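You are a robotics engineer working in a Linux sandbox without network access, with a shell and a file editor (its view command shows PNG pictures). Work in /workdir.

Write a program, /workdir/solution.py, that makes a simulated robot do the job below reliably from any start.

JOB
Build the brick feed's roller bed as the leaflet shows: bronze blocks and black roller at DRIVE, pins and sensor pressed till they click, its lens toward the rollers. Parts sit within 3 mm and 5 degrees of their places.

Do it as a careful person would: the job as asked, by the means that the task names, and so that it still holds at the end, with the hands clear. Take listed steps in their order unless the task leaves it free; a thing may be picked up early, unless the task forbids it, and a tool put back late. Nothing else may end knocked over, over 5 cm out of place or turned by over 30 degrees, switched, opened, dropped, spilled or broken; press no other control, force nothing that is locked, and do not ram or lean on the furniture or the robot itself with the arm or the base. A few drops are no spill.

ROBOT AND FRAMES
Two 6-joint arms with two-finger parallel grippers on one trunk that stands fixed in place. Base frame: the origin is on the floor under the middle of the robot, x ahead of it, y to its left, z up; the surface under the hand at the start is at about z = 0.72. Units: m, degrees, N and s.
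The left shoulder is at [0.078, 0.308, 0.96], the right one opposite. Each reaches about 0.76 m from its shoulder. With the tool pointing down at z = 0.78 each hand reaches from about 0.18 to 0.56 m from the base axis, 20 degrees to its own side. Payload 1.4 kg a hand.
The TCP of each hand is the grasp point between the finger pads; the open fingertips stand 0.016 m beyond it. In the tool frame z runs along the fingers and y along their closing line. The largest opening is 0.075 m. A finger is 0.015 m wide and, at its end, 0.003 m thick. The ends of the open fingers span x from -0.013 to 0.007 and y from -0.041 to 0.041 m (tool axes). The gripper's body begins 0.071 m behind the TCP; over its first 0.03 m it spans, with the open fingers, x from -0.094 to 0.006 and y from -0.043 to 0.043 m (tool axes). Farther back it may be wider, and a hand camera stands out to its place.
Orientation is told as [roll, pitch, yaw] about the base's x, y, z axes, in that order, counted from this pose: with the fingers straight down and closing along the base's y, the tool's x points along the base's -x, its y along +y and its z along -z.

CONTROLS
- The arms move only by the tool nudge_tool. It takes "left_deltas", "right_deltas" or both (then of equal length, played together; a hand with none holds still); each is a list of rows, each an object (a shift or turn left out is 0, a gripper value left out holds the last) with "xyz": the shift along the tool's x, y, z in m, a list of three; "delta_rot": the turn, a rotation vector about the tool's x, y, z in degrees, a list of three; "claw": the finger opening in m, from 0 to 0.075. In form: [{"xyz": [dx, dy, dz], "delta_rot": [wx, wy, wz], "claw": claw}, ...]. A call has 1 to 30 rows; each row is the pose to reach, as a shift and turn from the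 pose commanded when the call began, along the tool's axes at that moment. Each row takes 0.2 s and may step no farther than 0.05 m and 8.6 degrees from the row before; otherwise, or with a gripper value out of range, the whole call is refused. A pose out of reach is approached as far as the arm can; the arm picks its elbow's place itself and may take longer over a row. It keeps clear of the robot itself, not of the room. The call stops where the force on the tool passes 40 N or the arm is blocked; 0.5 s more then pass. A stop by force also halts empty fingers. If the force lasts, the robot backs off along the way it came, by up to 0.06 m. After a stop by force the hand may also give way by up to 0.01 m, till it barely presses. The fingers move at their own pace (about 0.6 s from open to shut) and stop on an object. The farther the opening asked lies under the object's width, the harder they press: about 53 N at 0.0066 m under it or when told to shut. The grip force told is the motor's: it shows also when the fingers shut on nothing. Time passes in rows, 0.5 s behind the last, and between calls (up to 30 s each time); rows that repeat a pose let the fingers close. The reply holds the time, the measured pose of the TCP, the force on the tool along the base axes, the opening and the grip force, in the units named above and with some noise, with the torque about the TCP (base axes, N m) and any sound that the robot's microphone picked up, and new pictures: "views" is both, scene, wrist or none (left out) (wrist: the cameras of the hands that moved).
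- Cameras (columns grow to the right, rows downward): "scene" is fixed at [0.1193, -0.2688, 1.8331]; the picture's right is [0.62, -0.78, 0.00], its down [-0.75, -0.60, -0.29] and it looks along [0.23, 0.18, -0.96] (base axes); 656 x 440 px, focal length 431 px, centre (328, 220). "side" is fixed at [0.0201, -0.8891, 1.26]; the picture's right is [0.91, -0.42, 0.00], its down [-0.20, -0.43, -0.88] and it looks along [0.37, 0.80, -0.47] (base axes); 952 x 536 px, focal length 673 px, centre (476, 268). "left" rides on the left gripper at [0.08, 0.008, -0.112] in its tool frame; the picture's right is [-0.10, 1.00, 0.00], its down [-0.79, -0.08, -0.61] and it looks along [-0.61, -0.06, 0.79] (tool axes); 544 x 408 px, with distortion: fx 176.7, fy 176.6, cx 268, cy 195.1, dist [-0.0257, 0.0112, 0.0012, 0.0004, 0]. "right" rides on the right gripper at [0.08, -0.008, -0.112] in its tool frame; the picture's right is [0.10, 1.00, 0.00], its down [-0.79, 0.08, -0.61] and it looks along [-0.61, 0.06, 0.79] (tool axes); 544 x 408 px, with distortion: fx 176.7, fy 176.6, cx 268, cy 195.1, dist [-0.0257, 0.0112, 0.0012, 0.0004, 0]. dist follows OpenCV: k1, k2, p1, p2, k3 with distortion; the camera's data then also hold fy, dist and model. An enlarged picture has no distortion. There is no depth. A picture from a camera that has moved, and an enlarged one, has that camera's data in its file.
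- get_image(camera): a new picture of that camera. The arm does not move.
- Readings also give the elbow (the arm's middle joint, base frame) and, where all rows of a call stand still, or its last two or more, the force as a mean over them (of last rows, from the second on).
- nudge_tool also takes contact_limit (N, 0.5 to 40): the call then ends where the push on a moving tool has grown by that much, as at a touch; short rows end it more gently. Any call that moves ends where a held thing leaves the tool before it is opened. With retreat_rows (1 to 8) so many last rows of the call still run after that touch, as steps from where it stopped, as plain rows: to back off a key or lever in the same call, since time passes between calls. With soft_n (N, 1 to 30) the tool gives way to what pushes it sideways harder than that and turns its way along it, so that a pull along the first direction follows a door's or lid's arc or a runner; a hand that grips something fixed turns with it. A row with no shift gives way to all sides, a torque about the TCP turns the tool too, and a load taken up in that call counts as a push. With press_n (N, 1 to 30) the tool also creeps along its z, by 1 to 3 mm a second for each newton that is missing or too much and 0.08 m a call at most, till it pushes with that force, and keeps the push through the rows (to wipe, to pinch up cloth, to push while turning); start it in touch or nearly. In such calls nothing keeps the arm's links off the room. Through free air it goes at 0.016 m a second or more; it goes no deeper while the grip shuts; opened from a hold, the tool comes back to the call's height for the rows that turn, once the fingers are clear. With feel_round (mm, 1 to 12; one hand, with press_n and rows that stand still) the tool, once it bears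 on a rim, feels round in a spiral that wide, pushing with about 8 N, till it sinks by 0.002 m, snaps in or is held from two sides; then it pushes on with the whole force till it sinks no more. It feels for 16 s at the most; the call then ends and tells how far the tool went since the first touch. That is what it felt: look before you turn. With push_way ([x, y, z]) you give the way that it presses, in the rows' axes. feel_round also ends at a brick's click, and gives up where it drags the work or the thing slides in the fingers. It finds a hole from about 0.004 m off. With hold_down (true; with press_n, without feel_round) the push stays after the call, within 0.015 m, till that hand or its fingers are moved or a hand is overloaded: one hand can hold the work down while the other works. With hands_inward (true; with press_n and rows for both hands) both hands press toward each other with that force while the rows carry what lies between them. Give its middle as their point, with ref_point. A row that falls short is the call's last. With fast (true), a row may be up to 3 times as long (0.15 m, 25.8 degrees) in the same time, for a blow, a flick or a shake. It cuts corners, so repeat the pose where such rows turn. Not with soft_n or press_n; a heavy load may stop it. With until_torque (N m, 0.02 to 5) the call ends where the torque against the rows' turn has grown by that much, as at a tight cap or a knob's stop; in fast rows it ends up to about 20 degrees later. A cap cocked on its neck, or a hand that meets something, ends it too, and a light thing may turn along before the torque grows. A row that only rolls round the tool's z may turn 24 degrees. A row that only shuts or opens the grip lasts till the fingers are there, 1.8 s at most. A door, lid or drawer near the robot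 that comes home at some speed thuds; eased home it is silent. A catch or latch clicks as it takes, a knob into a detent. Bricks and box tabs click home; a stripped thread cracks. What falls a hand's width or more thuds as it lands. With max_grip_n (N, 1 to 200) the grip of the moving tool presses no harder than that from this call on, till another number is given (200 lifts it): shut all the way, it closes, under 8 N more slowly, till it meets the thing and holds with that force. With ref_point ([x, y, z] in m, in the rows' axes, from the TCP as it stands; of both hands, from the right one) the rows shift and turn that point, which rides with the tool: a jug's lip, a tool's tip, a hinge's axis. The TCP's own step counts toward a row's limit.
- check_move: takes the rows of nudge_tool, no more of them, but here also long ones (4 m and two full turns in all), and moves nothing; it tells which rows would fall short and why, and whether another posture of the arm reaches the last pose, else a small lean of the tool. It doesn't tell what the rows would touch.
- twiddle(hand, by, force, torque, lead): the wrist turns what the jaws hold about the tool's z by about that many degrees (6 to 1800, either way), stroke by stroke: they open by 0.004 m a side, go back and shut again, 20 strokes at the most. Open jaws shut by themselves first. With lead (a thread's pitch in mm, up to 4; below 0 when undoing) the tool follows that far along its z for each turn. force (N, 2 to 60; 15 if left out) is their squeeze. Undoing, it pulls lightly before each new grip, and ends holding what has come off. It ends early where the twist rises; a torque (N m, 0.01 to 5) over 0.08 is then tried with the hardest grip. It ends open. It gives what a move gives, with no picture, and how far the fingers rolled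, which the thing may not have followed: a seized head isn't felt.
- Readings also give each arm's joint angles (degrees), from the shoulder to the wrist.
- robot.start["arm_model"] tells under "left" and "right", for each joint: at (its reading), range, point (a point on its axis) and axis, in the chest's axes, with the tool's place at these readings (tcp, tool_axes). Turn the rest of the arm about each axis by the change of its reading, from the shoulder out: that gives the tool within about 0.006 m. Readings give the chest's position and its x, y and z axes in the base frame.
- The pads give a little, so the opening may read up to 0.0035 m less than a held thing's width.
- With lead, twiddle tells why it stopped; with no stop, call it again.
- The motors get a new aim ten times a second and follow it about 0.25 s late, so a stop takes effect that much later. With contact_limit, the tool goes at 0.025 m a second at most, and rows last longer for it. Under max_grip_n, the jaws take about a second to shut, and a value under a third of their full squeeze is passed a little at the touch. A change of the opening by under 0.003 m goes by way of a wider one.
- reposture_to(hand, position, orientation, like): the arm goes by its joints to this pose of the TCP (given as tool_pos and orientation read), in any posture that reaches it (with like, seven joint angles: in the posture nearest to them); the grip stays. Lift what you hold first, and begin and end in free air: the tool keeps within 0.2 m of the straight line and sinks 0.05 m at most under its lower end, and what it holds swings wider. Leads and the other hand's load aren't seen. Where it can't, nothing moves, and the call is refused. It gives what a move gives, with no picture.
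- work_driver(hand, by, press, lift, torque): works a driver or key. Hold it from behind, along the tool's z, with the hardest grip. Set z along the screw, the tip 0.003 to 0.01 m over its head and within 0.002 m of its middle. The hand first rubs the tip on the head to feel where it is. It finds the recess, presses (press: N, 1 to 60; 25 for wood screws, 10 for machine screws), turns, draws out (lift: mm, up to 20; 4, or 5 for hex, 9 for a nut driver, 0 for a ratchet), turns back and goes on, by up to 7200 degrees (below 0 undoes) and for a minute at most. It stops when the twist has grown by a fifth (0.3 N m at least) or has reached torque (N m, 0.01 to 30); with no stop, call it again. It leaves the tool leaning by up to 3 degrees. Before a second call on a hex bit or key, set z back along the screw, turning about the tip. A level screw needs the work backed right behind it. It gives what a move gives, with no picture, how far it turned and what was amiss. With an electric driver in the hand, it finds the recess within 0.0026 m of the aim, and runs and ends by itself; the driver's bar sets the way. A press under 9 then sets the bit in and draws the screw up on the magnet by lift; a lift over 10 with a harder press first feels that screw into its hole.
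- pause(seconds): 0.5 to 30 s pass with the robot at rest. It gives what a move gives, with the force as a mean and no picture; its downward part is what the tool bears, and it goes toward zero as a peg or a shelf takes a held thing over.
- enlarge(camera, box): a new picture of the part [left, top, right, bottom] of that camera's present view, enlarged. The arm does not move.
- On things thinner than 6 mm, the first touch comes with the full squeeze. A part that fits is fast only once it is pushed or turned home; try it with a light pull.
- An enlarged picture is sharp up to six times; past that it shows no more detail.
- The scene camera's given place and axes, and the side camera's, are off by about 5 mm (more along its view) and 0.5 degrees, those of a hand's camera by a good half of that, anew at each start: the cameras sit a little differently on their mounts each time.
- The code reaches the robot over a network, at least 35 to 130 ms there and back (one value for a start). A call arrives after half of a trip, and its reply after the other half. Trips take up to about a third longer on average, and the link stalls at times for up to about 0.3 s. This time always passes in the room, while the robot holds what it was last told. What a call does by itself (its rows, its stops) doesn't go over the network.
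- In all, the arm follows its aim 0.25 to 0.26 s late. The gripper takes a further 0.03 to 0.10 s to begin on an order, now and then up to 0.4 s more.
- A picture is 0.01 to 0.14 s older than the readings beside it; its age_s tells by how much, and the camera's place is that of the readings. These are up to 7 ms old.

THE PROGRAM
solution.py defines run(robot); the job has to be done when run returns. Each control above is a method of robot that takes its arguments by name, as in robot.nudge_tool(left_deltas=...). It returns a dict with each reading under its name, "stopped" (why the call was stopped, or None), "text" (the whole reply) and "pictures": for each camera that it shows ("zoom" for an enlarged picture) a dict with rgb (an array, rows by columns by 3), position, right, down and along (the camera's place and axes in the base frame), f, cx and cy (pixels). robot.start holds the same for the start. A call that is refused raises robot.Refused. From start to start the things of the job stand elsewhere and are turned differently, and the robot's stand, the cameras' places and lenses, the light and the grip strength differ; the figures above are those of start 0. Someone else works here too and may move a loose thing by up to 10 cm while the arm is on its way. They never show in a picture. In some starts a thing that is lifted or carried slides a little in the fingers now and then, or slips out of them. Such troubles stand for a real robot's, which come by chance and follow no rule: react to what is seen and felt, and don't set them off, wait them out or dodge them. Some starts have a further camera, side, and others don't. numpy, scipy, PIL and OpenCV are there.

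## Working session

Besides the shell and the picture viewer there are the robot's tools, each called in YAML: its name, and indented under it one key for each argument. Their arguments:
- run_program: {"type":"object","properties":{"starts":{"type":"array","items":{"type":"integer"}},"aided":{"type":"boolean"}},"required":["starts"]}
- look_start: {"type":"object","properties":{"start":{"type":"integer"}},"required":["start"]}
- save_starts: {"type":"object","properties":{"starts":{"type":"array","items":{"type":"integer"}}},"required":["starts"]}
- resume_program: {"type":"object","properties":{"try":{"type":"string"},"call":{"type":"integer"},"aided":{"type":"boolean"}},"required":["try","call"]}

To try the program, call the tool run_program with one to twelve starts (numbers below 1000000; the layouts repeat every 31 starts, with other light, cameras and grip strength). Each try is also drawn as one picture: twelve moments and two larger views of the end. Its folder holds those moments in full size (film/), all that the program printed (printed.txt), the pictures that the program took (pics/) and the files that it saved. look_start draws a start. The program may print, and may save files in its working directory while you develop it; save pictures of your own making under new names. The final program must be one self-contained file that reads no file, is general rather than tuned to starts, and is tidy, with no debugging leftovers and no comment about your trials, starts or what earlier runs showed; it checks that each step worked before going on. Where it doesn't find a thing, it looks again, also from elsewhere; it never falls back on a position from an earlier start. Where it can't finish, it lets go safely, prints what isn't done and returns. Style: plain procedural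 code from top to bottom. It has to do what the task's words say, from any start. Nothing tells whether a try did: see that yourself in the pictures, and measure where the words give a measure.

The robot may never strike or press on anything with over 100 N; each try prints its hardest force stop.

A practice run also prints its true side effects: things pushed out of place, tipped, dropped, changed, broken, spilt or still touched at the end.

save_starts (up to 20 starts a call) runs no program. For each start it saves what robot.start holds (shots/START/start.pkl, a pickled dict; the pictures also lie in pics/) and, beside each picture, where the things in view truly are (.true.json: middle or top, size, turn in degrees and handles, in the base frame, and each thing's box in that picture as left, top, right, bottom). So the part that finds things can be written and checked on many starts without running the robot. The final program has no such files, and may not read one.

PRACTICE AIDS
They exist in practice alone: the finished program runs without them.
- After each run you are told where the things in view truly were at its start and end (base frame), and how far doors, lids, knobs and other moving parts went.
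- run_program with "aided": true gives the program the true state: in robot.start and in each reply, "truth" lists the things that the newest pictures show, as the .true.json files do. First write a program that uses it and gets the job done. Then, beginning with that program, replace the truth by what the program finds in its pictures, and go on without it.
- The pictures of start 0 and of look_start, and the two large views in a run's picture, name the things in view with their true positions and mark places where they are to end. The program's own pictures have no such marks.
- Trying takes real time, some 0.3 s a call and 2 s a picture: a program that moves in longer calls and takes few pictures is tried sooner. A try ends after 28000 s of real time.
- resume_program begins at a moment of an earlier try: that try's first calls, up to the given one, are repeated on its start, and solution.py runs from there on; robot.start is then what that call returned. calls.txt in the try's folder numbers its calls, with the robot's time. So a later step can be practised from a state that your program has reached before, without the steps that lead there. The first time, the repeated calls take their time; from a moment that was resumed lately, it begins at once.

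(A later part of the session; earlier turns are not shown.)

```bash
cd /workdir; cat src/room.py src/motion.py src/hooks.py
```

```text
# ------------------------------------------------------------------ the hand's shape and the room it has

FINGER = [np.array([(x, y, z) for z, far, thick in rows for x in (7, far) for y in (0.5, 0.5 + thick)], float)
          for rows in (((16, -6, 2.7), (-11.5, -35, 7.5)), ((-11.5, -35, 7.5), (-32, -55, 16)), ((-32, -55, 16), (-47, -100, 23), (-66, -100, 25)))]
PALM = [box((-104, 14), (-54, 54), (-94, -62)), rod([(-205, 42), (-94, 42)], at=(-44, 0, 0), sides=10),
        box((-135, -44), (-45, 45), (-215, -135)), box((0, 80), (-14, 14), (-135, -112))]
CAMERA = carry(turn(EY, -38), box(*[(-15.5, 15.5)] * 3)) + (88, 0, -121)
GRID_CORNER, GRID_SIZE = np.array([0.0, -0.85]), (1000, 1700)
MARGINS = (-2, 0, 1.5, 3, 5, 8)


def skin(piece, spacing):
    """Points on the edges and faces of a convex piece, its corners first."""
    rng, points = np.random.default_rng(0), [piece * MM, make_shape([piece], step=spacing)["points"]]
    for a, b, c in piece[ConvexHull(piece).simplices]:
        count = int(np.linalg.norm(np.cross(b - a, c - a)) / (5 * spacing ** 2))
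        points.append(rng.dirichlet((1, 1, 1), count) @ np.array([a, b, c]) * MM)
    return np.vstack(points)


FINGER_SKIN = np.vstack([skin(piece, spacing) for piece, spacing in zip(FINGER, (4, 8, 14))])
BODY_SKIN = {hand: np.vstack([skin(piece, 22) for piece in PALM] + [skin(CAMERA + 8.5 * side * EY, 10)]) for hand, side in SIDE.items()}


def hand_points(hand, width):
    finger = FINGER_SKIN + EY * width / 2 * MM
    return np.vstack([finger, finger * (1, -1, 1), BODY_SKIN[hand]])


def fingers_shape(width):
    return make_shape([(piece + EY * width / 2) * (1, side, 1) for piece in FINGER for side in (-1, 1)], edges=False)


def cells_of(points):
    return np.clip(((points[..., :2] - GRID_CORNER) / MM).astype(np.int32), 0, np.array(GRID_SIZE, np.int32) - 1)


def stamp(heights, shape, T):
    """Raises a height map (millimetres over the bench) to the top of a shape."""
    back = inverse(T)
    for piece, planes in zip(shape["pieces"], np.split(shape["planes"], shape["first"][1:])):
        cells = cells_of(carry(T, piece))
        window = tuple(slice(a, b + 1) for a, b in zip(cells.min(0), cells.max(0)))
        xy = (np.moveaxis(np.mgrid[window], 0, -1) + 0.5) * MM + GRID_CORNER
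        a, b, c, d = (planes @ back).T
        level = -(xy[..., :1] * a + xy[..., 1:] * b + d) / np.where(np.abs(c) < 1e-6, 1e-6, c)
        top, bottom = level[..., c > -1e-6].min(-1), level[..., c <= -1e-6].max(-1)
        heights[window] = np.maximum(heights[window], np.where(top >= bottom, (top - BENCH) / MM, 0))


def obstacles(without=None):
    """Height maps of all that stands on the bench but one thing, grown by each of the margins."""
    heights = WORLD["ground"].copy()
    for thing in WORLD["things"]:
        if thing is not without:
            stamp(heights, thing["shape"], thing["T"])
    maps = [(cv2.dilate if margin > 0 else cv2.erode)(heights, disc(abs(margin))) for margin in MARGINS]
    return np.stack([h + np.where(h > 0, margin / 2, min(1, 1 + margin)) for h, margin in zip(maps, MARGINS)], -1).astype(np.float32)


def headroom(maps, poses, points):
    """For each pose and each margin, how many millimetres the points stay above the obstacles."""
    out = []
    for chunk in np.array_split(np.float32(poses), 1 + len(poses) * len(points) // 400000):
        world = np.float32(points) @ chunk[:, :3, :3].transpose(0, 2, 1) + chunk[:, None, :3, 3]
        cells = cells_of(world)
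        out.append((((world[..., 2:] - BENCH) / MM) - maps[cells[..., 0], cells[..., 1]]).min(1))
    return np.vstack(out)


# ------------------------------------------------------------------ moving the arms

# Each arm has a model of where it truly is: six joint offsets, six more that hold only nearby, the sag of three
# joints under weight and the place of its foot. Every look at a known thing improves it.
ARMS = {}
MOST_DROOP = np.array([1.0, 3.0, 2.0, 4.5, 3.0, 1.5])
STIFFNESS = np.array([1.4, 1.4, 1.4, 0.175, 0.175, 0.175])
NEARBY = np.array([0.3, 0.15, 0.15, 0.15, 0.25, 0.25])
STRETCH = np.array([0, -0.49, 1, -0.51, 0, 0])
PARKED = np.array([-80.0, 4, 98, 78, 90, 0])


class Mishap(Exception):
    """A step did not go as planned."""


def joint_terms(weight):
    return np.hstack([np.eye(6), np.eye(6), np.diag(weight)[:, 1:4]])


def friction(hand, q):
    """How many degrees each joint trails its command. The shoulder's friction grows with its load."""
    return np.array([0.18, 0.25 + 0.058 * chain(hand, q)[2][1], 0.3, 0.23, 0.38, 0.27])


def true_pose(hand, q=None):
    arm = ARMS[hand]
    q = arm["q"] if q is None else q
    return pose(arm["model"][15:] * MM) @ chain(hand, q + joint_terms(chain(hand, q)[2]) @ arm["model"][:15])[0]


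def in_range(q):
    """The nearest joint angles that keep off the stops and off the elbow's dead point."""
    return np.clip(q + STRETCH * max(0, 21 - q[2]), LOWEST + 1, HIGHEST - 1)


def joints_to(hand, T):
    """The joint readings at which the tool is truly at T, or as near as the joints go."""
    model = ARMS[hand]["model"]
    q = true = joints_for(hand, pose(-model[15:] * MM) @ T)[0]
    for _ in range(2):
        q = true - joint_terms(chain(hand, q)[2]) @ model[:15]
    return in_range(q)


def take_reading(hand, reply):
    arm, q = ARMS[hand], read_joints(reply, hand)
    keep = np.exp(-np.abs(q - arm["q"]) / 20 - np.minimum(np.abs(q - arm["q"]), 0.5) * 0.4)
    fade = np.r_[np.ones(6), keep, np.ones(6)]
    arm["model"] *= fade
    arm["doubt"] = arm["doubt"] * np.outer(fade, fade) + np.diag(np.r_[np.zeros(6), NEARBY ** 2 * (1 - keep ** 2), np.zeros(6)])
    arm.update(q=q, read=read_pose(reply, hand), width=reply[hand + "_width"] / MM, force=np.array(reply[hand + "_force"]))
    heard = str(reply.get("heard"))
    WORLD["snapped"] = (WORLD["snapped"] or "snap" in heard or "click" in heard) and "pop" not in heard


def command(robot, hand, q):
    """Sends an arm in free air to the joint angles q, which also settles what pose it is commanded to."""
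    T = chain(hand, q)[0]
    angles = Rotation.from_matrix(T[:3, :3] @ DOWN).as_euler("xyz", degrees=True)
    take_reading(hand, robot.reposture_to(hand=hand, position=T[:3, 3].tolist(), orientation=angles.tolist(), like=np.insert(q, 2, 0).tolist()))
    ARMS[hand]["aim"] = q


def drive(robot, hand, path, claw=None, **options):
    """Plays a path of commanded joint angles. A stop is a mishap unless the options ask for one."""
    arm = ARMS[hand]
    for first in range(0, len(path), 30):
        back, rows = inverse(chain(hand, arm["aim"])[0]), []
        for q in path[first:first + 30]:
            twist = pose_twist(back @ chain(hand, q)[0])
            rows.append({"xyz": twist[:3].tolist(), "delta_rot": (twist[3:] / DEG).tolist(), **({} if claw is None else {"claw": claw * MM})})
        reply = robot.nudge_tool(**{hand + "_deltas": rows}, **options)
        take_reading(hand, reply)
        arm["aim"] = arm["q"] if reply["stopped"] else q
        if reply["stopped"] and not options:
            raise Mishap(reply["stopped"])
    return reply


def between(hand, a, b, pace=1.0):
    """Rows from the joint angles a to b."""
    J = chain(hand, (a + b) / 2)[1]
    count = 1 + int(max(np.abs(J[:3] * (b - a)).sum(1).max() / 0.035, np.linalg.norm(J[3:] @ (b - a)) / DEG / 6, np.abs(b - a).max() / 5) / pace)
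    return [a + (b - a) * (k + 1) / count for k in range(count)]


def straight(hand, a, b):
    """Joint angles along the straight way from the tool pose a to b."""
    twist = pose_twist(inverse(a) @ b)
    count = 1 + int(np.linalg.norm(twist[:3]) / 0.02)
    return [joints_to(hand, a @ twist_pose(twist * (k + 1) / count)) for k in range(count)]


def follow(robot, hand, stops, pace=1.0, claw=None, **options):
    """Moves through joint readings, with the commands running ahead by the droop and the friction."""
    arm = ARMS[hand]
    path, before = [arm["aim"]], arm["q"]
    for q in stops:
        play = friction(hand, q)
        lead = play * np.clip((q - before) / 0.15, -1, 1)
        path += between(hand, path[-1], in_range(q + arm["droop"] + lead), pace)
        before = q
    start = arm["q"]
    reply = drive(robot, hand, path[1:] + path[-1:], claw, **options)
    if not reply["stopped"]:
        lag = arm["aim"] - arm["q"]
        moved = (np.abs(arm["q"] - start) > 0.1) & (np.abs(lead) >= play)
        droop = np.where(moved, (arm["droop"] + lag - lead) / 2, np.clip(arm["droop"], lag - play, lag + play))
        arm["droop"] = np.clip(droop - STRETCH * (droop[2] - np.clip(droop[2], -2, 2)), -MOST_DROOP, MOST_DROOP)
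    return reply


def glide(robot, hand, T, pace=0.5, claw=None, **options):
    return follow(robot, hand, straight(hand, true_pose(hand), T), pace, claw, **options)


def settle(robot, hand, T, within, tries=5):
    """Brings the tool to a pose close by, to within so many millimetres along the base's axes."""
    for _ in range(tries):
        miss = pose_twist(inverse(T) @ true_pose(hand))
        if np.all(np.abs(T[:3, :3] @ miss[:3]) < np.array(within) * MM) and np.linalg.norm(miss[3:]) < 0.8 * DEG:
            return True
        glide(robot, hand, T)
    return False


def bear(robot, hand, T, force, point, rows=4):
    """Commands the tool beyond the pose T, so far that it pushes with a force at a point of the tool."""
    arm, q = ARMS[hand], joints_to(hand, T)
    torque = chain(hand, q)[1].T / DEG @ np.r_[force, np.cross(T[:3, :3] @ point, force)]
    give = torque / STIFFNESS
    lead = friction(hand, q) * np.clip((q + give - arm["q"]) / 0.3, -1, 1)
    aim = in_range(q + arm["droop"] + give + lead)
    rows = max(rows, len(between(hand, arm["aim"], aim, 0.4)))
    return drive(robot, hand, list(np.linspace(arm["aim"], aim, rows + 1)[1:]) + [aim])


def ease(robot, hand):
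    """Takes the push off a tool, so that it stays where it is."""
    arm = ARMS[hand]
    drive(robot, hand, between(hand, arm["aim"], arm["q"] + arm["droop"], 0.3))


def raised(T, millimetres):
    return pose(EZ * millimetres * MM) @ T


def travel(robot, hand, T, claw=None, needless=0):
    """Goes to a tool pose, as low as keeps the hand and its load well clear of everything. False if it is that near already (mm and degrees)."""
    arm, start = ARMS[hand], true_pose(hand)
    way = pose_twist(inverse(start) @ T)
    if max(np.linalg.norm(way[:3]) / MM, np.linalg.norm(way[3:]) / DEG) < needless:
        return False
    points = hand_points(hand, max(arm["width"], claw or 0))
    if arm["held"]:
        points = np.vstack([points, carry(arm["grip"], arm["held"]["shape"]["points"][::7])])
    maps = obstacles(arm["held"])
    for level in range(40, 320, 20):
        a, b = (raised(end, max(0, level - (end[2, 3] - BENCH) / MM)) for end in (start, T))
        qa, qb = joints_to(hand, a), joints_to(hand, b)
        if headroom(maps, np.array([true_pose(hand, q) for q in [qa] + between(hand, qa, qb, 0.5)]), points)[:, -1].min() > 14:
            break
    up, down = straight(hand, start, a), straight(hand, b, T)
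    follow(robot, hand, up + [qa, qb, qb] + down, claw=claw)
    return True


def squeeze(robot, hand, claw, **options):
    drive(robot, hand, [ARMS[hand]["aim"]] * 2, claw, **options)


def park(robot, hand):
    if np.abs(ARMS[hand]["q"] - PARKED).max() > 6:
        travel(robot, hand, true_pose(hand, PARKED))


# ------------------------------------------------------------------ looking with a hand's camera

TIPS = make_shape([box((-1, 1), (-1, 1), (-300, -299))], step=0.6, lines=[
    np.array([(-32, 38, -20), (-5.9, 38, 16), (6.9, 38, 16), (6.9, 40.6, 16), (6.9, 45.5, -11.5), (6.9, 51.1, -25)]) * (1, side, 1) for side in (-1, 1)])


def close_view(robot, hand, point, size):
    """An enlarged view of a hand's camera, about size millimetres wide at a point."""
    arm = ARMS[hand]
    wide = dict(arm["lens"], T=true_pose(hand) @ arm["mount"])
    full = np.array(wide["rgb"].shape[1::-1])
    half = full / 2 * np.clip(size * MM * wide["f"][0] / np.linalg.norm(point - wide["T"][:3, 3]) / full[0], 1 / 6, 0.6)
    middle = np.clip(project(wide, point), half, full - half)
    picture = robot.enlarge(camera=hand, box=[int(v) for v in (*(middle - half), *(middle + half))])["pictures"]["zoom"]
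    return make_view(picture, wide["T"] @ inverse(arm["read"] @ arm["told mount"]) @ camera_pose(picture))


def sway(hand, T):
    """How the terms of an arm's model move a thing that its camera sees at T."""
    arm = ARMS[hand]
    _, J, weight = chain(hand, arm["q"])
    J = np.hstack([J @ joint_terms(weight), np.eye(6, 3) * MM])
    lever = T[:3, 3] - true_pose(hand)[:3, 3]
    return np.vstack([T[:3, :3].T @ (J[:3] + np.cross(J[3:].T, lever).T), T[:3, :3].T @ J[3:]])


def in_the_way(hand, but):
    """What may hide a thing from a hand's camera."""
    arm, tool = ARMS[hand], true_pose(hand)
    if arm["held"]:
        arm["held"]["T"] = tool @ arm["grip"]
    return solids(thing for thing in WORLD["things"] if thing is not but) + [(fingers_shape(arm["width"] - 1.5), tool)]


def sight(hand, view, thing, spread, least=0.6, rounds=2):
    """Finds a thing in a view of a hand's camera and corrects both its pose and the arm's model. False if it isn't there."""
    arm, T = ARMS[hand], thing["T"]
    H = sway(hand, T)
    whole = H @ arm["doubt"] @ H.T + spread
    seen, cover, share = locate(view, thing["shape"], T, whole, in_the_way(hand, thing), rounds)
    if share < least:
        return False
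    gain, before = arm["doubt"] @ H.T @ np.linalg.inv(whole), true_pose(hand)
    arm["model"] -= gain @ pose_twist(inverse(T) @ seen)
    arm["doubt"] -= gain @ (whole - cover) @ gain.T
    moved = true_pose(hand) @ inverse(before)
    view["T"] = moved @ view["T"]
    if thing["kind"] != "frame":
        thing["T"] = moved @ seen
    return True


def wake(robot, hand):
    """Parks an arm and finds how its camera sits, by the open fingertips in its view."""
    q = read_joints(robot.start, hand)
    doubt = np.diag(np.r_[np.full(6, 2.0), NEARBY, np.full(3, 0.08), np.full(3, 10.0)] ** 2)
    arm = ARMS[hand] = {"q": q, "droop": np.zeros(6), "model": np.zeros(18), "doubt": doubt, "held": None}
    command(robot, hand, np.r_[-10, PARKED[1:]])
    picture = drive(robot, hand, [arm["aim"]] * 4, 75, views="wrist")["pictures"][hand]
    arm["lens"] = make_view(picture)
    colour_masks(arm["lens"], hand)
    arm["mount"] = arm["told mount"] = inverse(arm["read"]) @ camera_pose(picture)
    tool = true_pose(hand)
    seen, _, share = locate(close_view(robot, hand, tool[:3, 3], 125), TIPS, tool, spread_of(3, 0.25), rounds=4)
    if share > 0.5:
        arm["mount"] = inverse(seen) @ tool @ arm["mount"]
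    drive(robot, hand, between(hand, arm["aim"], PARKED))


# ---- development hooks (not part of the final program)
import time as _time, traceback as _tb, pickle as _pickle, os as _os
_LOG = open('log.txt', 'w', buffering=1); _N = {'call': 0, 'pic': 0, 't0': _time.time()}
np.set_printoptions(suppress=True, linewidth=220, precision=1)
def _f(x):
    if isinstance(x, np.ndarray) and x.shape == (4, 4): return str(pose_twist(x) / np.r_[[MM] * 3, [DEG] * 3])
    return '%.2f' % x if isinstance(x, (float, np.floating)) else str(x)
def log(*a): print(_N['call'], *map(_f, a), file=_LOG)
def note(what, D, T=None):
    if T is not None: R = pose(axes=T[:3, :3]); D = R @ D @ inverse(R)
    log(what, D)
class _Proxy:
    def __init__(s, r): s.r = r; s.start = r.start; s.Refused = r.Refused
    def __getattr__(s, name):
        def call(**k):
            r = getattr(s.r, name)(**k); _N['call'] += 1
            if 'truth' in r: _N['truth'] = r['truth']
            if name != 'enlarge':
                h = k.get('hand') or ('left' if 'left_deltas' in k else 'right')
                o = {a: b for a, b in k.items() if 'deltas' not in a and a not in ('position', 'orientation', 'like', 'hand')}
                if o or r.get('stopped') or any(w in r['text'] for w in ('click', 'thud', 'crack', 'sound', 'heard')):
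                    log('  >', name, h[0], o, 'F', np.array(r[h + '_force']), 'w', 1000 * r[h + '_width'], 'g', r[h + '_grip_force'], 'STOP' if r['stopped'] else '',
                        ' | '.join(l for l in r['text'].split('\n') if not l.startswith(('left_', 'right_', 'chest', 'truth', '- ', 'time', 'left joints', 'right joints')))[:420])
                _RAW.append((_N['call'], name, k, {a: b for a, b in r.items() if a not in ('pictures', 'truth')}, {g: (ARMS[g].get('aim'), ARMS[g]['droop'].copy()) for g in ARMS}))
            return r
        return call
_RAW = []
def _draw(view, shape, T, others, im, col):
    for u in outline(view, shape, T, others, 900)['uv']:
        x, y = np.round(u).astype(int); im[y, x] = col
_locate = locate
def locate(view, shape, T, spread, others=(), rounds=2):
    out = _locate(view, shape, T, spread, others, rounds)
    if view['rgb'].shape[1] == 544 and 400 < view['rgb'].shape[0] < 415:
        name = next((k for k in KINDS if KINDS[k]['shape'] is shape), 'tips' if shape is TIPS else 'frame').split()[-1]
        im = (255 * (view['rgb'][:, :, ::-1] / 255.) ** 0.75).astype(np.uint8); _draw(view, shape, out[0], others, im, (255, 0, 255))
        _N['pic'] += 1; cv2.imwrite('o%04d_%d_%s.jpg' % (_N['call'], _N['pic'] % 10, name), im, [cv2.IMWRITE_JPEG_QUALITY, 93])
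        R = pose(axes=T[:3, :3]); log('  see', name, out[2], R @ inverse(T) @ out[0] @ inverse(R))
        _SEEN.append((_N['call'], name, {k: v for k, v in view.items() if k not in ('memo', 'rgb')}, T, spread, [({k: s[k] for k in ('planes', 'first', 'middle', 'radius', 'pieces')}, t) for s, t in others if np.linalg.norm(t[:3, 3] - T[:3, 3]) < 0.22 + s['radius']], out))
    return out
_SEEN = []
def _strip(ts): return [{k: v for k, v in t.items() if k != 'shape'} for t in ts]
def checkpoint():
    W = dict(WORLD, things=_strip(WORLD['things']), built=_strip(WORLD['built']), mirages=_strip(WORLD['mirages'])); W.pop('frame'); W.pop('overview', 0)
    import zlib; open('state%d.z' % _N['call'], 'wb').write(zlib.compress(_pickle.dumps((W, {h: dict(a, lens=dict(a['lens'], memo={}, rgb=a['lens']['rgb'] * 0)) for h, a in ARMS.items()}, _N['scene'])), 1)); log('checkpoint')
def resume():
    if not RESUME: return False
    import zlib, base64; W, A, _N['scene'] = _pickle.loads(zlib.decompress(base64.b64decode(RESUME))); WORLD.update(W); ARMS.update(A)
    for t in WORLD['things'] + WORLD['built'] + WORLD['mirages']: t['shape'] = FRAME if t['kind'] == 'frame' else KINDS[t['kind']]['shape']
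    fr = WORLD['frame'] = WORLD['things'][0]; _N['proxy'].start = dict(_N['proxy'].start, pictures={'scene': _N['scene']}); _N['call'] = RESUME_CALL
    g = globals(); mg = map_ground; g['map_ground'] = lambda: 'overview' in WORLD and mg()
    for t in WORLD['built']: fr['shape'] = joined(solids([fr, t]), fr['T'])
    return True
_run = run
def run(robot):
    _N['proxy'] = _Proxy(robot)
    if not RESUME: _N['scene'] = dict(robot.start['pictures']['scene']); _N['scene']['rgb'] = _N['scene']['rgb'] * 0
    try: _run(_N['proxy'])
    except BaseException: log(_tb.format_exc()); print('crash')
    log('end', _time.time() - _N['t0']); _pickle.dump((_RAW, _SEEN, WORLD.get('frame', {}).get('T')), open('raw.pkl', 'wb'))
def dev_steps(steps): return DEV_STEPS(steps) if 'DEV_STEPS' in globals() else steps
```

```bash
cd /workdir; cat src/scene.py src/plan.py
```

```text
# ------------------------------------------------------------------ surveying the bench

def arm_pixels(view):
    """Where the arms and their platform stand in a view."""
    cube, pieces = box(*[(-1, 1)] * 3) * MM, [box((-200, 180), (-420, 420), (720, 865)) * MM]
    for hand, side in SIDE.items():
        q, tool = ARMS[hand]["q"] * DEG, true_pose(hand)
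        out = np.array([np.cos(q[0]), -side * np.sin(q[0]), 0])
        shoulder = np.array([0.06, 0.3 * side, 0.96]) + 0.02 * out
        elbow = shoulder + UPPER_ARM * (np.sin(q[1]) * out + np.cos(q[1]) * EZ)
        links = [shoulder - 0.1 * EZ, elbow, carry(tool, (-0.044, 0, -0.24)), carry(tool, (-0.044, 0, -0.06))]
        pieces += [np.vstack([a + 65 * cube, b + 65 * cube]) for a, b in zip(links, links[1:])]
        pieces += [carry(tool, np.vstack([box((-10, 10), (-50, 50), (20,)), CAMERA]) * MM)]
    return silhouette(view, [({"pieces": pieces}, np.eye(4))])


def map_ground():
    """A height map of all that the last survey showed beside the known things: wood, cloth, leaflets and other work."""
    view, things = WORLD["overview"], WORLD["things"]
    masks, blind = colour_masks(view, "scene"), view["blind"]
    paper, cloth = large_areas(view, masks, blind)
    xy = (np.moveaxis(np.mgrid[:GRID_SIZE[0] // 2, :GRID_SIZE[1] // 2], 0, -1) * 2 + 1) * MM + GRID_CORNER

    def shown(mask, height):
        uv = project(view, np.dstack([xy, BENCH + np.broadcast_to(height, xy.shape[:2]) * MM]))
        return (sample(mask.astype(np.uint8), uv) > 0) & in_view(view, uv)

    per_mm = pixels_per_mm(view, WORLD["frame"]["T"][:3, 3])
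    view["known"] |= silhouette(view, solids(things), 2.5 * per_mm)
    rest = ~(masks["bench"] | blind | paper | cloth | view["known"]) & view["rgb"].any(2)
    wood = cv2.morphologyEx((rest & masks["wood"]).astype(np.uint8), cv2.MORPH_OPEN, disc(per_mm)) > 0
    other = cv2.morphologyEx((rest & ~cv2.dilate(wood.astype(np.uint8), disc(3 * per_mm)).astype(bool)).astype(np.uint8), cv2.MORPH_OPEN, disc(4 * per_mm))
    low = WORLD.setdefault("bar stand", np.zeros(GRID_SIZE, np.float32))
    for thing in things:
        if thing["kind"] == "bar" and abs(thing["T"][2, 3] - BENCH - 13 * MM) < 3 * MM:
            stamp(low, make_shape([box((-135, 135), (-40, 40), (0, 1))], edges=False), thing["T"])
    heights = np.where(low[::2, ::2] > 0, 7.0 * shown(wood, 8), 20.0 * shown(wood, 16))
    for mask, height in ((other, 45), (cloth, 55)):
        heights = np.maximum(heights, height * (shown(mask, height / 3) | shown(mask, height)))
    for contour in cv2.findContours(paper.astype(np.uint8), cv2.RETR_EXTERNAL, cv2.CHAIN_APPROX_SIMPLE)[0]:
        corners = on_level(view, cv2.approxPolyDP(cv2.convexHull(contour), 3, True)[:, 0], BENCH)[:, :2]
        inward = (np.roll(corners, 1, 0) - corners) @ [[0, 1], [-1, 0]]
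        inward *= np.sign(((corners.mean(0) - corners) * inward).sum(1))[:, None]
        front = np.argmax(inward[:, 0])
        slope = np.clip(1.7 * (xy - corners[front]) @ unit(inward[front]) / MM + 5, 0, 270)
        sheet = cv2.drawContours(np.zeros(paper.shape, np.uint8), [contour], 0, 1, -1)
        heights = np.maximum(heights, slope * np.maximum.accumulate(shown(sheet, slope), 0))
    heights[xy[..., 0] < 0.18] = 145
    WORLD["unseen"] = shown(blind | ~view["rgb"].any(2), 20) | ~shown(np.ones_like(blind), 20)
    WORLD["ground"] = cv2.resize(heights.astype(np.float32), GRID_SIZE[::-1], interpolation=cv2.INTER_NEAREST)


def scene_view(robot):
    """A sharp view of the work area, put together from enlarged pictures of the scene camera."""
    wide = make_view(robot.start["pictures"]["scene"])
    full = np.array(wide["rgb"].shape[1::-1])
    hull = cv2.convexHull(project(wide, AREA).astype(np.float32))
    low, high, size = np.maximum(hull.min((0, 1)), 0), np.minimum(hull.max((0, 1)), full), full / 4
    tiles = []
    for index in np.ndindex(*np.ceil((high - low) / (size - 3)).astype(int)):
        a = np.clip(low + (size - 3) * index, 0, full - size)
        b = a + size
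        if cv2.intersectConvexConvex(hull, np.float32([a, (b[0], a[1]), b, (a[0], b[1])]))[0] > 20:
            tiles.append(robot.enlarge(camera="scene", box=[int(v) for v in (*a, *b)])["pictures"]["zoom"])
    return stitch(tiles)


def survey(robot):
    """Finds the frame and every part that is not in its place yet."""
    for hand in SIDE:
        park(robot, hand)
    view = scene_view(robot)
    if "frame" not in WORLD:
        seen = find_frame(view, colour_masks(view, "scene"))
        if seen is None:
            raise Mishap("the frame is not in view")
        level = pose((*seen[:2, 3], BENCH)) @ turn(EZ, np.arctan2(seen[1, 0], seen[0, 0]) / DEG)
        WORLD["frame"] = {"kind": "frame", "shape": FRAME, "T": level}
        WORLD["scene error"] = level @ inverse(seen)
    view["T"] = WORLD["scene error"] @ view["T"]
    view.update(blind=arm_pixels(view), known=False)
    wanted = {name: kind["count"] - len(of_kind(WORLD["built"], name)) for name, kind in KINDS.items()}
    found = find_things(view, "scene", wanted, [WORLD["frame"]] + WORLD["built"], view["blind"], WORLD["mirages"])
    WORLD.update(things=[WORLD["frame"]] + found, overview=view)
    map_ground()


def calibrate(robot, hand):
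    """Teaches an arm where it truly is by showing it the frame from several sides."""
    frame, foot = WORLD["frame"], np.array([0.06, 0.3 * SIDE[hand], BENCH])
    way = frame["T"][:3, 3] - foot
    further, seen = np.clip(np.linalg.norm(way) / MM - 560, -80, 60), 0
    for out, up, lean, roll, swing in ((340, 210, 0, 0, 0), (400, 160, 25, 35, -10), (300, 150, -10, -35, 10), (420, 140, 42, -15, 0)):
        travel(robot, hand, pose(foot) @ turn(EZ, np.arctan2(way[1], way[0]) / DEG + swing) @ shift(out + further, 0, up)
               @ turn(EY, -lean) @ turn(EZ, roll) @ pose(axes=DOWN))
        seen += sight(hand, close_view(robot, hand, carry(frame["T"], 0.03 * EZ), 420), frame, spread_of(0.1, 0.02), rounds=3 if seen else 8)
    if seen < 2:
        raise Mishap(f"the {hand} hand's camera does not find the frame")
    ARMS[hand]["calibrated"] = True


def bring_up(robot, hand):
    """Makes one arm the working one."""
    park(robot, "left" if hand == "right" else "right")
    if not ARMS[hand].get("calibrated"):
        calibrate(robot, hand)


def search_near(robot, hand, name, point, size):
    """Looks round a point with a hand's camera for one more part of a kind, however it lies. True if there is one."""
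    view = close_view(robot, hand, point, size)
    fingers = silhouette(view, [(fingers_shape(ARMS[hand]["width"]), true_pose(hand))], 3)
    found = [thing for thing in find_things(view, hand, {name: 1}, WORLD["things"] + WORLD["built"], fingers)
             if thing["sure"] > 0.9 and not near_any(thing["T"], WORLD["things"][1:] + WORLD["built"], 12)]
    WORLD["things"] += found
    map_ground()
    return bool(found)


def search_bench(robot, name):
    """Goes over the bench with the hands' cameras until a part of a kind shows."""
    for hand, side in SIDE.items():
        bring_up(robot, hand)
        for x, y, lean, ahead in ((0.33, 0.04, -15, 0.02), (0.45, 0.04, 5, 0.12), (0.5, 0.3, 10, 0.15), (0.33, 0.3, -15, 0.02)):
            travel(robot, hand, pose((x, y * side, BENCH + 0.14)) @ turn(EY, -lean) @ pose(axes=DOWN), 75)
            if search_near(robot, hand, name, np.array([x + ahead, y * side, BENCH]), 450):
                return
    WORLD["mirages"] = []
    raise Mishap(f"a {name} is missing")


# ------------------------------------------------------------------ planning grasps

ANGLE_STEP = 5
TIGHT = np.array([np.inf, 4.0, 1.6, 0.6, 0.25, 0.08, 0.0])
TILTS = {"block": 20, "sensor": 10, "pin": 20, "roller": 0, "bar": 0}
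GRASPS = {}


def grasps_of(name):
    """Tool poses in the frame of a kind of part, each row turning round one closing axis, with their widths and costs."""
    if name not in GRASPS:
        rows = []
        for axis, width, spots in HOLDS[family(name)]:
            points, z = hand_points("left", width + 4), EX if axis is EZ else EZ
            for y, (spot, depth, cost) in itertools.product((axis, -axis), spots):
                for angle in range(0, 360, ANGLE_STEP):
                    T = pose(np.array(spot) * MM, np.c_[np.cross(y, z), y, z]) @ turn(EY, angle) @ shift(z=depth - 16)
                    rows.append((T, width, cost if depth_in(KINDS[name]["shape"], carry(T, points)).min() > MM else np.inf))
        GRASPS[name] = [np.array(column) for column in zip(*rows)]
    return GRASPS[name]


def tool_costs(hand, tools, widths, maps):
    """How awkward each tool pose is for an arm, and how many of the margins it keeps with the fingers that far apart."""
    model = ARMS[hand]["model"]
    costs, kept = np.full(len(tools), np.inf), np.zeros(len(tools), int)
    index = np.flatnonzero((tools[:, 2, 2] < -0.35) & (np.abs(tools[:, 2, 1]) < (0.65 if np.any(widths) else 1)))
    q, spare = joints_for(hand, pose(-model[15:] * MM) @ tools[index])
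    edge = np.minimum(q - model[:6] - LOWEST, HIGHEST - q + model[:6]).min(1)
    fine = (edge > 0.5) & (spare > MM)
    index, edge, spare = index[fine], edge[fine], spare[fine] / MM
    costs[index] = (0.3 * np.clip(1 - edge / 12, 0, 1) + 0.4 * np.clip(1 - spare / 12, 0, 1) + 0.3 * np.clip(1 - spare / 60, 0, 1)
                    + 2.0 * (edge < 3) + 2.0 * (spare < 3) + 0.3 * (1 + tools[index, 2, 2]) + 1.5 * tools[index, 2, 1] ** 2)
    for T in WORLD["shunned"]:
        costs[index] += (np.linalg.norm(tools[index, :3, 3] - T[:3, 3], axis=1) < 0.02) & ((tools[index, :3, :3] * T[:3, :3]).sum((1, 2)) > 2.85)
    widths = np.broadcast_to(widths, len(tools))
    for width in np.unique(widths[index]):
        some, points = index[widths[index] == width], hand_points(hand, width)
        some = some[headroom(maps[..., :1], tools[some], points[::17])[:, 0] > 0]
        kept[some] = (headroom(maps, tools[some], points) > 0).sum(1)
    return costs + TIGHT[kept], kept


def grasp_costs(name, poses, maps, wanted=True, wider=0):
    """For each pose of a part, each hand and each grasp: what it costs to have the hand there."""
    grasps, widths, own = grasps_of(name)
    index = np.flatnonzero(np.isfinite(own) & wanted)
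    tools = (np.array(poses)[:, None] @ grasps[index]).reshape(-1, 4, 4)
    costs = np.full((len(poses), 2, len(grasps)), np.inf, np.float32)
    for k, hand in enumerate(SIDE):
        costs[:, k, index] = tool_costs(hand, tools, (np.zeros((len(poses), 1)) + wider + widths[index] + 6).ravel(), maps)[0].reshape(len(poses), -1)
    return costs


def alike(name, T):
    """The poses in which a part looks the same as at T."""
    turns = {"block": [turn(EZ, a) for a in (0, 180)], "sensor": [UPRIGHT], "pin": [turn(EZ, a) for a in range(0, 360, 10)],
             "bar": [turn(EZ, a) @ turn(EX, b) for a in (0, 180) for b in (0, 180)],
             "roller": [turn(EZ, a) @ turn(EX, b) for a in (0, 180)[:1 + (name == "steel roller")] for b in range(0, 360, 10)]}
    return [T @ step for step in turns[family(name)]]


def nearest_alike(name, T, to):
    return max(alike(name, T), key=lambda other: (other[:3, :3] * to[:3, :3]).sum())


def turned(T, axis, degrees):
    """The pose T, turned on the spot round an axis of the base."""
    return pose(T[:3, 3]) @ turn(axis, degrees) @ pose(axes=T[:3, :3])


def release_poses(name, place):
    """The poses, with their costs, from which a part can be let into its place. Blocks and rollers go in leaning toward the robot."""
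    rise, tilts = {"block": (18, (6,)), "roller": (3, (5,)), "pin": (3, (0, 5, -5, 10, -10)), "bar": (1, (0, 5, 10, 15, 20, 25))}.get(family(name), (0, (0,)))
    along = -WORLD["frame"]["T"][:3, 1] * np.sign(WORLD["frame"]["T"][0, 0])
    return [(raised(turned(T, T[:3, 1] if name == "pin" else along, tilt), rise + 0.14 * abs(tilt)), abs(tilt) / 25)
            for T in alike(name, place) for tilt in tilts]


def free_spots(maps, radius):
    """A spread of spots on the bench with room for a thing of that radius."""
    room = cv2.distanceTransform(((maps[::2, ::2, 0] <= 1) & ~WORLD["unseen"]).astype(np.uint8), cv2.DIST_L2, 3) * 2
    spots = np.stack(np.meshgrid(np.arange(0.24, 0.58, 0.01), np.arange(-0.42, 0.42, 0.01)), -1).reshape(-1, 2)
    room, chosen = np.minimum(room[tuple(cells_of(spots).T // 2)], radius + 35), []
    for k in np.argsort(np.linalg.norm(spots - (0.38, 0), axis=1) / MM / 40 - room):
        if room[k] > radius + 10 and all(np.linalg.norm(spots[k] - other) > 0.06 for other in chosen):
            chosen.append(spots[k])
    return chosen[:14]


def rests_of(name):
    """The ways in which a kind of part is put down."""
    return [ON_END] if name == "pin" else KINDS[name]["rests"][:4]


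def stopovers(name, maps, rests):
    """Poses on the bench in which a part can be put down to be taken anew."""
    shape = KINDS[name]["shape"]
    poses = np.array([resting(shape, pose((*spot, BENCH)) @ turn(EZ, yaw) @ rest, BENCH)
                      for spot in free_spots(maps, min(shape["radius"] / MM, 22)) for yaw in range(0, 360, 15) for rest in rests])
    return poses[headroom(maps[..., -1:], raised(poses, 2), shape["points"][::5])[:, 0] > 0] if len(poses) else poses


def with_tilts(name, costs):
    """The costs of putting down, where a part may be let go a little tilted and right itself."""
    rows = costs.reshape(len(costs), -1, 360 // ANGLE_STEP)
    steps = range(-TILTS[family(name)] // ANGLE_STEP, TILTS[family(name)] // ANGLE_STEP + 1)
    return np.min([np.roll(rows, step, 2) + abs(step) * 0.1 for step in steps], 0).reshape(costs.shape)


def ways_on(name, places, maps, effort):
    """What it costs to finish from each grasp; with more effort also by way of stopovers, which come with their costs."""
    goals = [goal for place in places for goal in release_poses(name, place)]
    to_go = (grasp_costs(name, [T for T, _ in goals], maps) + np.array([cost for _, cost in goals])[:, None, None]).min(0)
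    poses = stopovers(name, maps, rests_of(name)[:None if effort > 1 else 1]) if effort else []
    if not len(poses):
        return to_go, [], []
    there = grasp_costs(name, poses, maps)
    putting, own = with_tilts(name, there), grasps_of(name)[2]
    for _ in range(3):
        onward = 1 + (there + to_go + own).min((1, 2))
        to_go = np.minimum(to_go, (putting + onward[:, None, None]).min(0))
    return to_go, poses, onward


def best_grasp(thing, to_go, rough, hands=SIDE, near=None):
    """The cheapest way to take a thing: (cost, hand, tool pose, width, opening). With near, it stays close to that tool pose.

    The fingers may come at a small part somewhat askew, and when rough also canted: it squares up as they shut."""
    name, maps = thing["kind"], obstacles(thing)
    grasps, widths, own = grasps_of(name)
    boxy = family(name) in ("block", "sensor")
    yaws = range(-24 - 24 * rough, 25 + 24 * rough, 12) if boxy else (0, 15, -15, 30, -30) if name == "pin" else (0,)
    cants = [(0, 0)] + [(k, a) for k in (0, 1) for a in (12, -12, 22, -22, 32, -32) if rough and boxy]
    ways = [(turned(T @ turn(np.eye(3)[k], cant), EZ, yaw), np.hypot(yaw, cant)) for T in alike(name, thing["T"]) for yaw in yaws for k, cant in cants]
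    poses, askew = (np.array(column) for column in zip(*ways))
    wider = 3 * np.round(askew / (16 if name == "pin" else 8))
    costs = grasp_costs(name, poses, maps, np.isfinite(to_go).any(0), wider[:, None]) + to_go + own + askew[:, None, None] / 20
    costs[:, [hand not in hands for hand in SIDE]] = np.inf
    if near is not None:
        agree = np.einsum("ij,pik,gkj->pg", near[:3, :3], poses[:, :3, :3], grasps[:, :3, :3], optimize=True)
        costs += np.arccos(np.clip((agree - 1) / 2, -1, 1))[:, None] / DEG / 40
    p, k, g = np.unravel_index(costs.argmin(), costs.shape)
    hand, tool, opening = list(SIDE)[k], poses[p] @ grasps[g], widths[g] + wider[p] + 6
    kept = tool_costs(hand, tool[None], opening, maps)[1][0]
    return float(costs.min()), hand, tool, widths[g], opening + 1.3 * MARGINS[max(kept, 2) - 1]


def best_release(hand, goals, maps):
    """Of (pose, cost) goals for the held part, the cheapest one, with its whole cost."""
    arm = ARMS[hand]
    tools = np.array([T for T, _ in goals]) @ inverse(arm["grip"])
    costs = tool_costs(hand, tools, round(arm["width"]) + 7, maps)[0] + [cost for _, cost in goals]
    return int(costs.argmin()), float(costs.min())


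def places_for(name):
    """Where the parts of a kind belong, the far side first."""
    slots = {"bronze block": (90,), "nylon block": (30, -30, -90)}.get(name, ())
    local = {"drive roller": [shift(0, 90, 47)], "steel roller": [shift(0, y, 47) for y in (30, -30, -90)],
             "bar": [shift(x, 0, 61) @ turn(EZ, 90) for x in (70, -70)], "sensor": [shift(102, 0, 71) @ turn(EZ, 180)],
             "pin": [shift(x, y, 74.5) for x in (70, -70) for y in (122, -122)]
             }.get(name, [shift(x, y, 43) @ turn(EZ, 90) for x in (70, -70) for y in slots])
    return [WORLD["frame"]["T"] @ T for T in local]


def open_places(name):
    return [place for place in places_for(name) if not near_any(place, of_kind(WORLD["built"], name), 20)]


def best_stopover(hand, stops, onward, maps):
    """Of the stopovers with their costs, the cheapest one for the held part: its pose and whole cost."""
    arm = ARMS[hand]
    name, shape = arm["held"]["kind"], arm["held"]["shape"]
    axis = closing_axis(name, arm["grip"])
    endwise, along = name == "pin" and axis[2] != 0, EZ if name == "pin" else EX
    level = np.arctan2(np.cross(axis, EY) @ along, axis @ EY) / DEG
    rolls = [turn(along, level + half) for half in (0, 180)] if family(name) in ("pin", "roller") and not endwise else [np.eye(4)]
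    tilts = range(0, 360, 15) if endwise else range(-TILTS[family(name)], TILTS[family(name)] + 1, ANGLE_STEP)
    turns = [(roll @ turn(axis, tilt), abs(tilt) / 50 * (not endwise)) for roll in rolls for tilt in tilts]
    ways = [(T @ step, cost + more) for T, cost in zip(stops, onward) if np.isfinite(cost) for step, more in turns]
    if not ways:
        return None, np.inf
    k, cost = best_release(hand, [(raised(resting(shape, T, BENCH), 5), cost) for T, cost in ways], maps)
    return resting(shape, ways[k][0], BENCH), cost


def closing_axis(name, grip):
    """The direction in a held part's frame along which the fingers lie flat on it."""
    if family(name) == "roller" or name == "pin" and abs(grip[1, 2]) < 0.7:
        return unit(grip[1, :3] * ((1, 1, 0) if name == "pin" else (0, 1, 1)))
    return max((sign * axis for axis, _, _ in HOLDS[family(name)] for sign in (1, -1)), key=lambda axis: axis @ grip[1, :3])


def best_plan(name):
    """Which part of a kind to take next and at what cost, with what it costs to finish from each grasp and the stopovers on the way."""
    places, maps, loose = open_places(name), obstacles(), of_kind(WORLD["things"], name)
    loose = [thing for thing in loose if near_any(thing["T"], [{"T": place} for place in places], 30)] or loose
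    for effort, rough, fair in ((0, False, 1.7), (1, False, 4.5), (2, True, np.inf)):
        to_go, stops, onward = ways_on(name, places, maps, effort)
        cost, thing = min(((best_grasp(thing, to_go, rough)[0], thing) for thing in loose), key=lambda pair: pair[0])
        log("plan", name, effort, cost, thing["T"][:3, 3] * 1000)
        if cost < fair:
            break
    return thing, cost, to_go, rough, stops, onward


def top_of(thing):
    return np.r_[thing["T"][:2, 3], corners_of(thing["shape"], thing["T"])[:, 2].max()]


def fingertip_poses(at, yaws, leans, rolls=(0,)):
    """Tool poses that set the lowest edge of the fingertips on the origin of a pose, and where that edge is on the tool."""
    tools = np.array([at @ turn(EZ, yaw) @ turn(EY, -lean) @ pose(axes=DOWN) @ turn(EZ, roll) for yaw, lean, roll in itertools.product(yaws, leans, rolls)])
    tips = (np.clip(-4 * tools[:, 2, :3], -1, 1) * (7, 3, 0) + 16 * EZ) * MM
    tools[:, :3, 3] -= np.einsum("nij,nj->ni", tools[:, :3, :3], tips)
    return tools, tips


def best_drag(thing):
    """The cheapest way to draw a thing toward open bench: (cost, hand, tool pose, fingertip, shift)."""
    maps, options = obstacles(thing), [(np.inf, None, None, None, None)]
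    spots = np.array(free_spots(maps, 22) + [(0.35, 0)])
    tools, tips = fingertip_poses(pose(top_of(thing)), range(0, 360, 15), range(0, 70, 5), range(-90, 91, 45))
    for hand in SIDE:
        costs = tool_costs(hand, raised(tools, 2), 0, maps)[0]
        index = np.argsort(costs)[:150]
        for step in (carry(turn(EZ, yaw), 0.035 * EX) for yaw in range(0, 360, 15)):
            if headroom(maps, np.array([raised(pose(step * k / 3) @ thing["T"], 2) for k in (1, 2, 3)]), thing["shape"]["points"])[:, 0].min() > 0:
                whole = costs[index] + tool_costs(hand, pose(step) @ raised(tools[index], 2), 0, maps)[0]
                left = np.linalg.norm(spots - (thing["T"][:3, 3] + step)[:2], axis=1).min()
                options.append((whole.min() + left / 0.01, hand, tools[index[whole.argmin()]], tips[index[whole.argmin()]], step))
    return min(options, key=lambda option: option[0])
```

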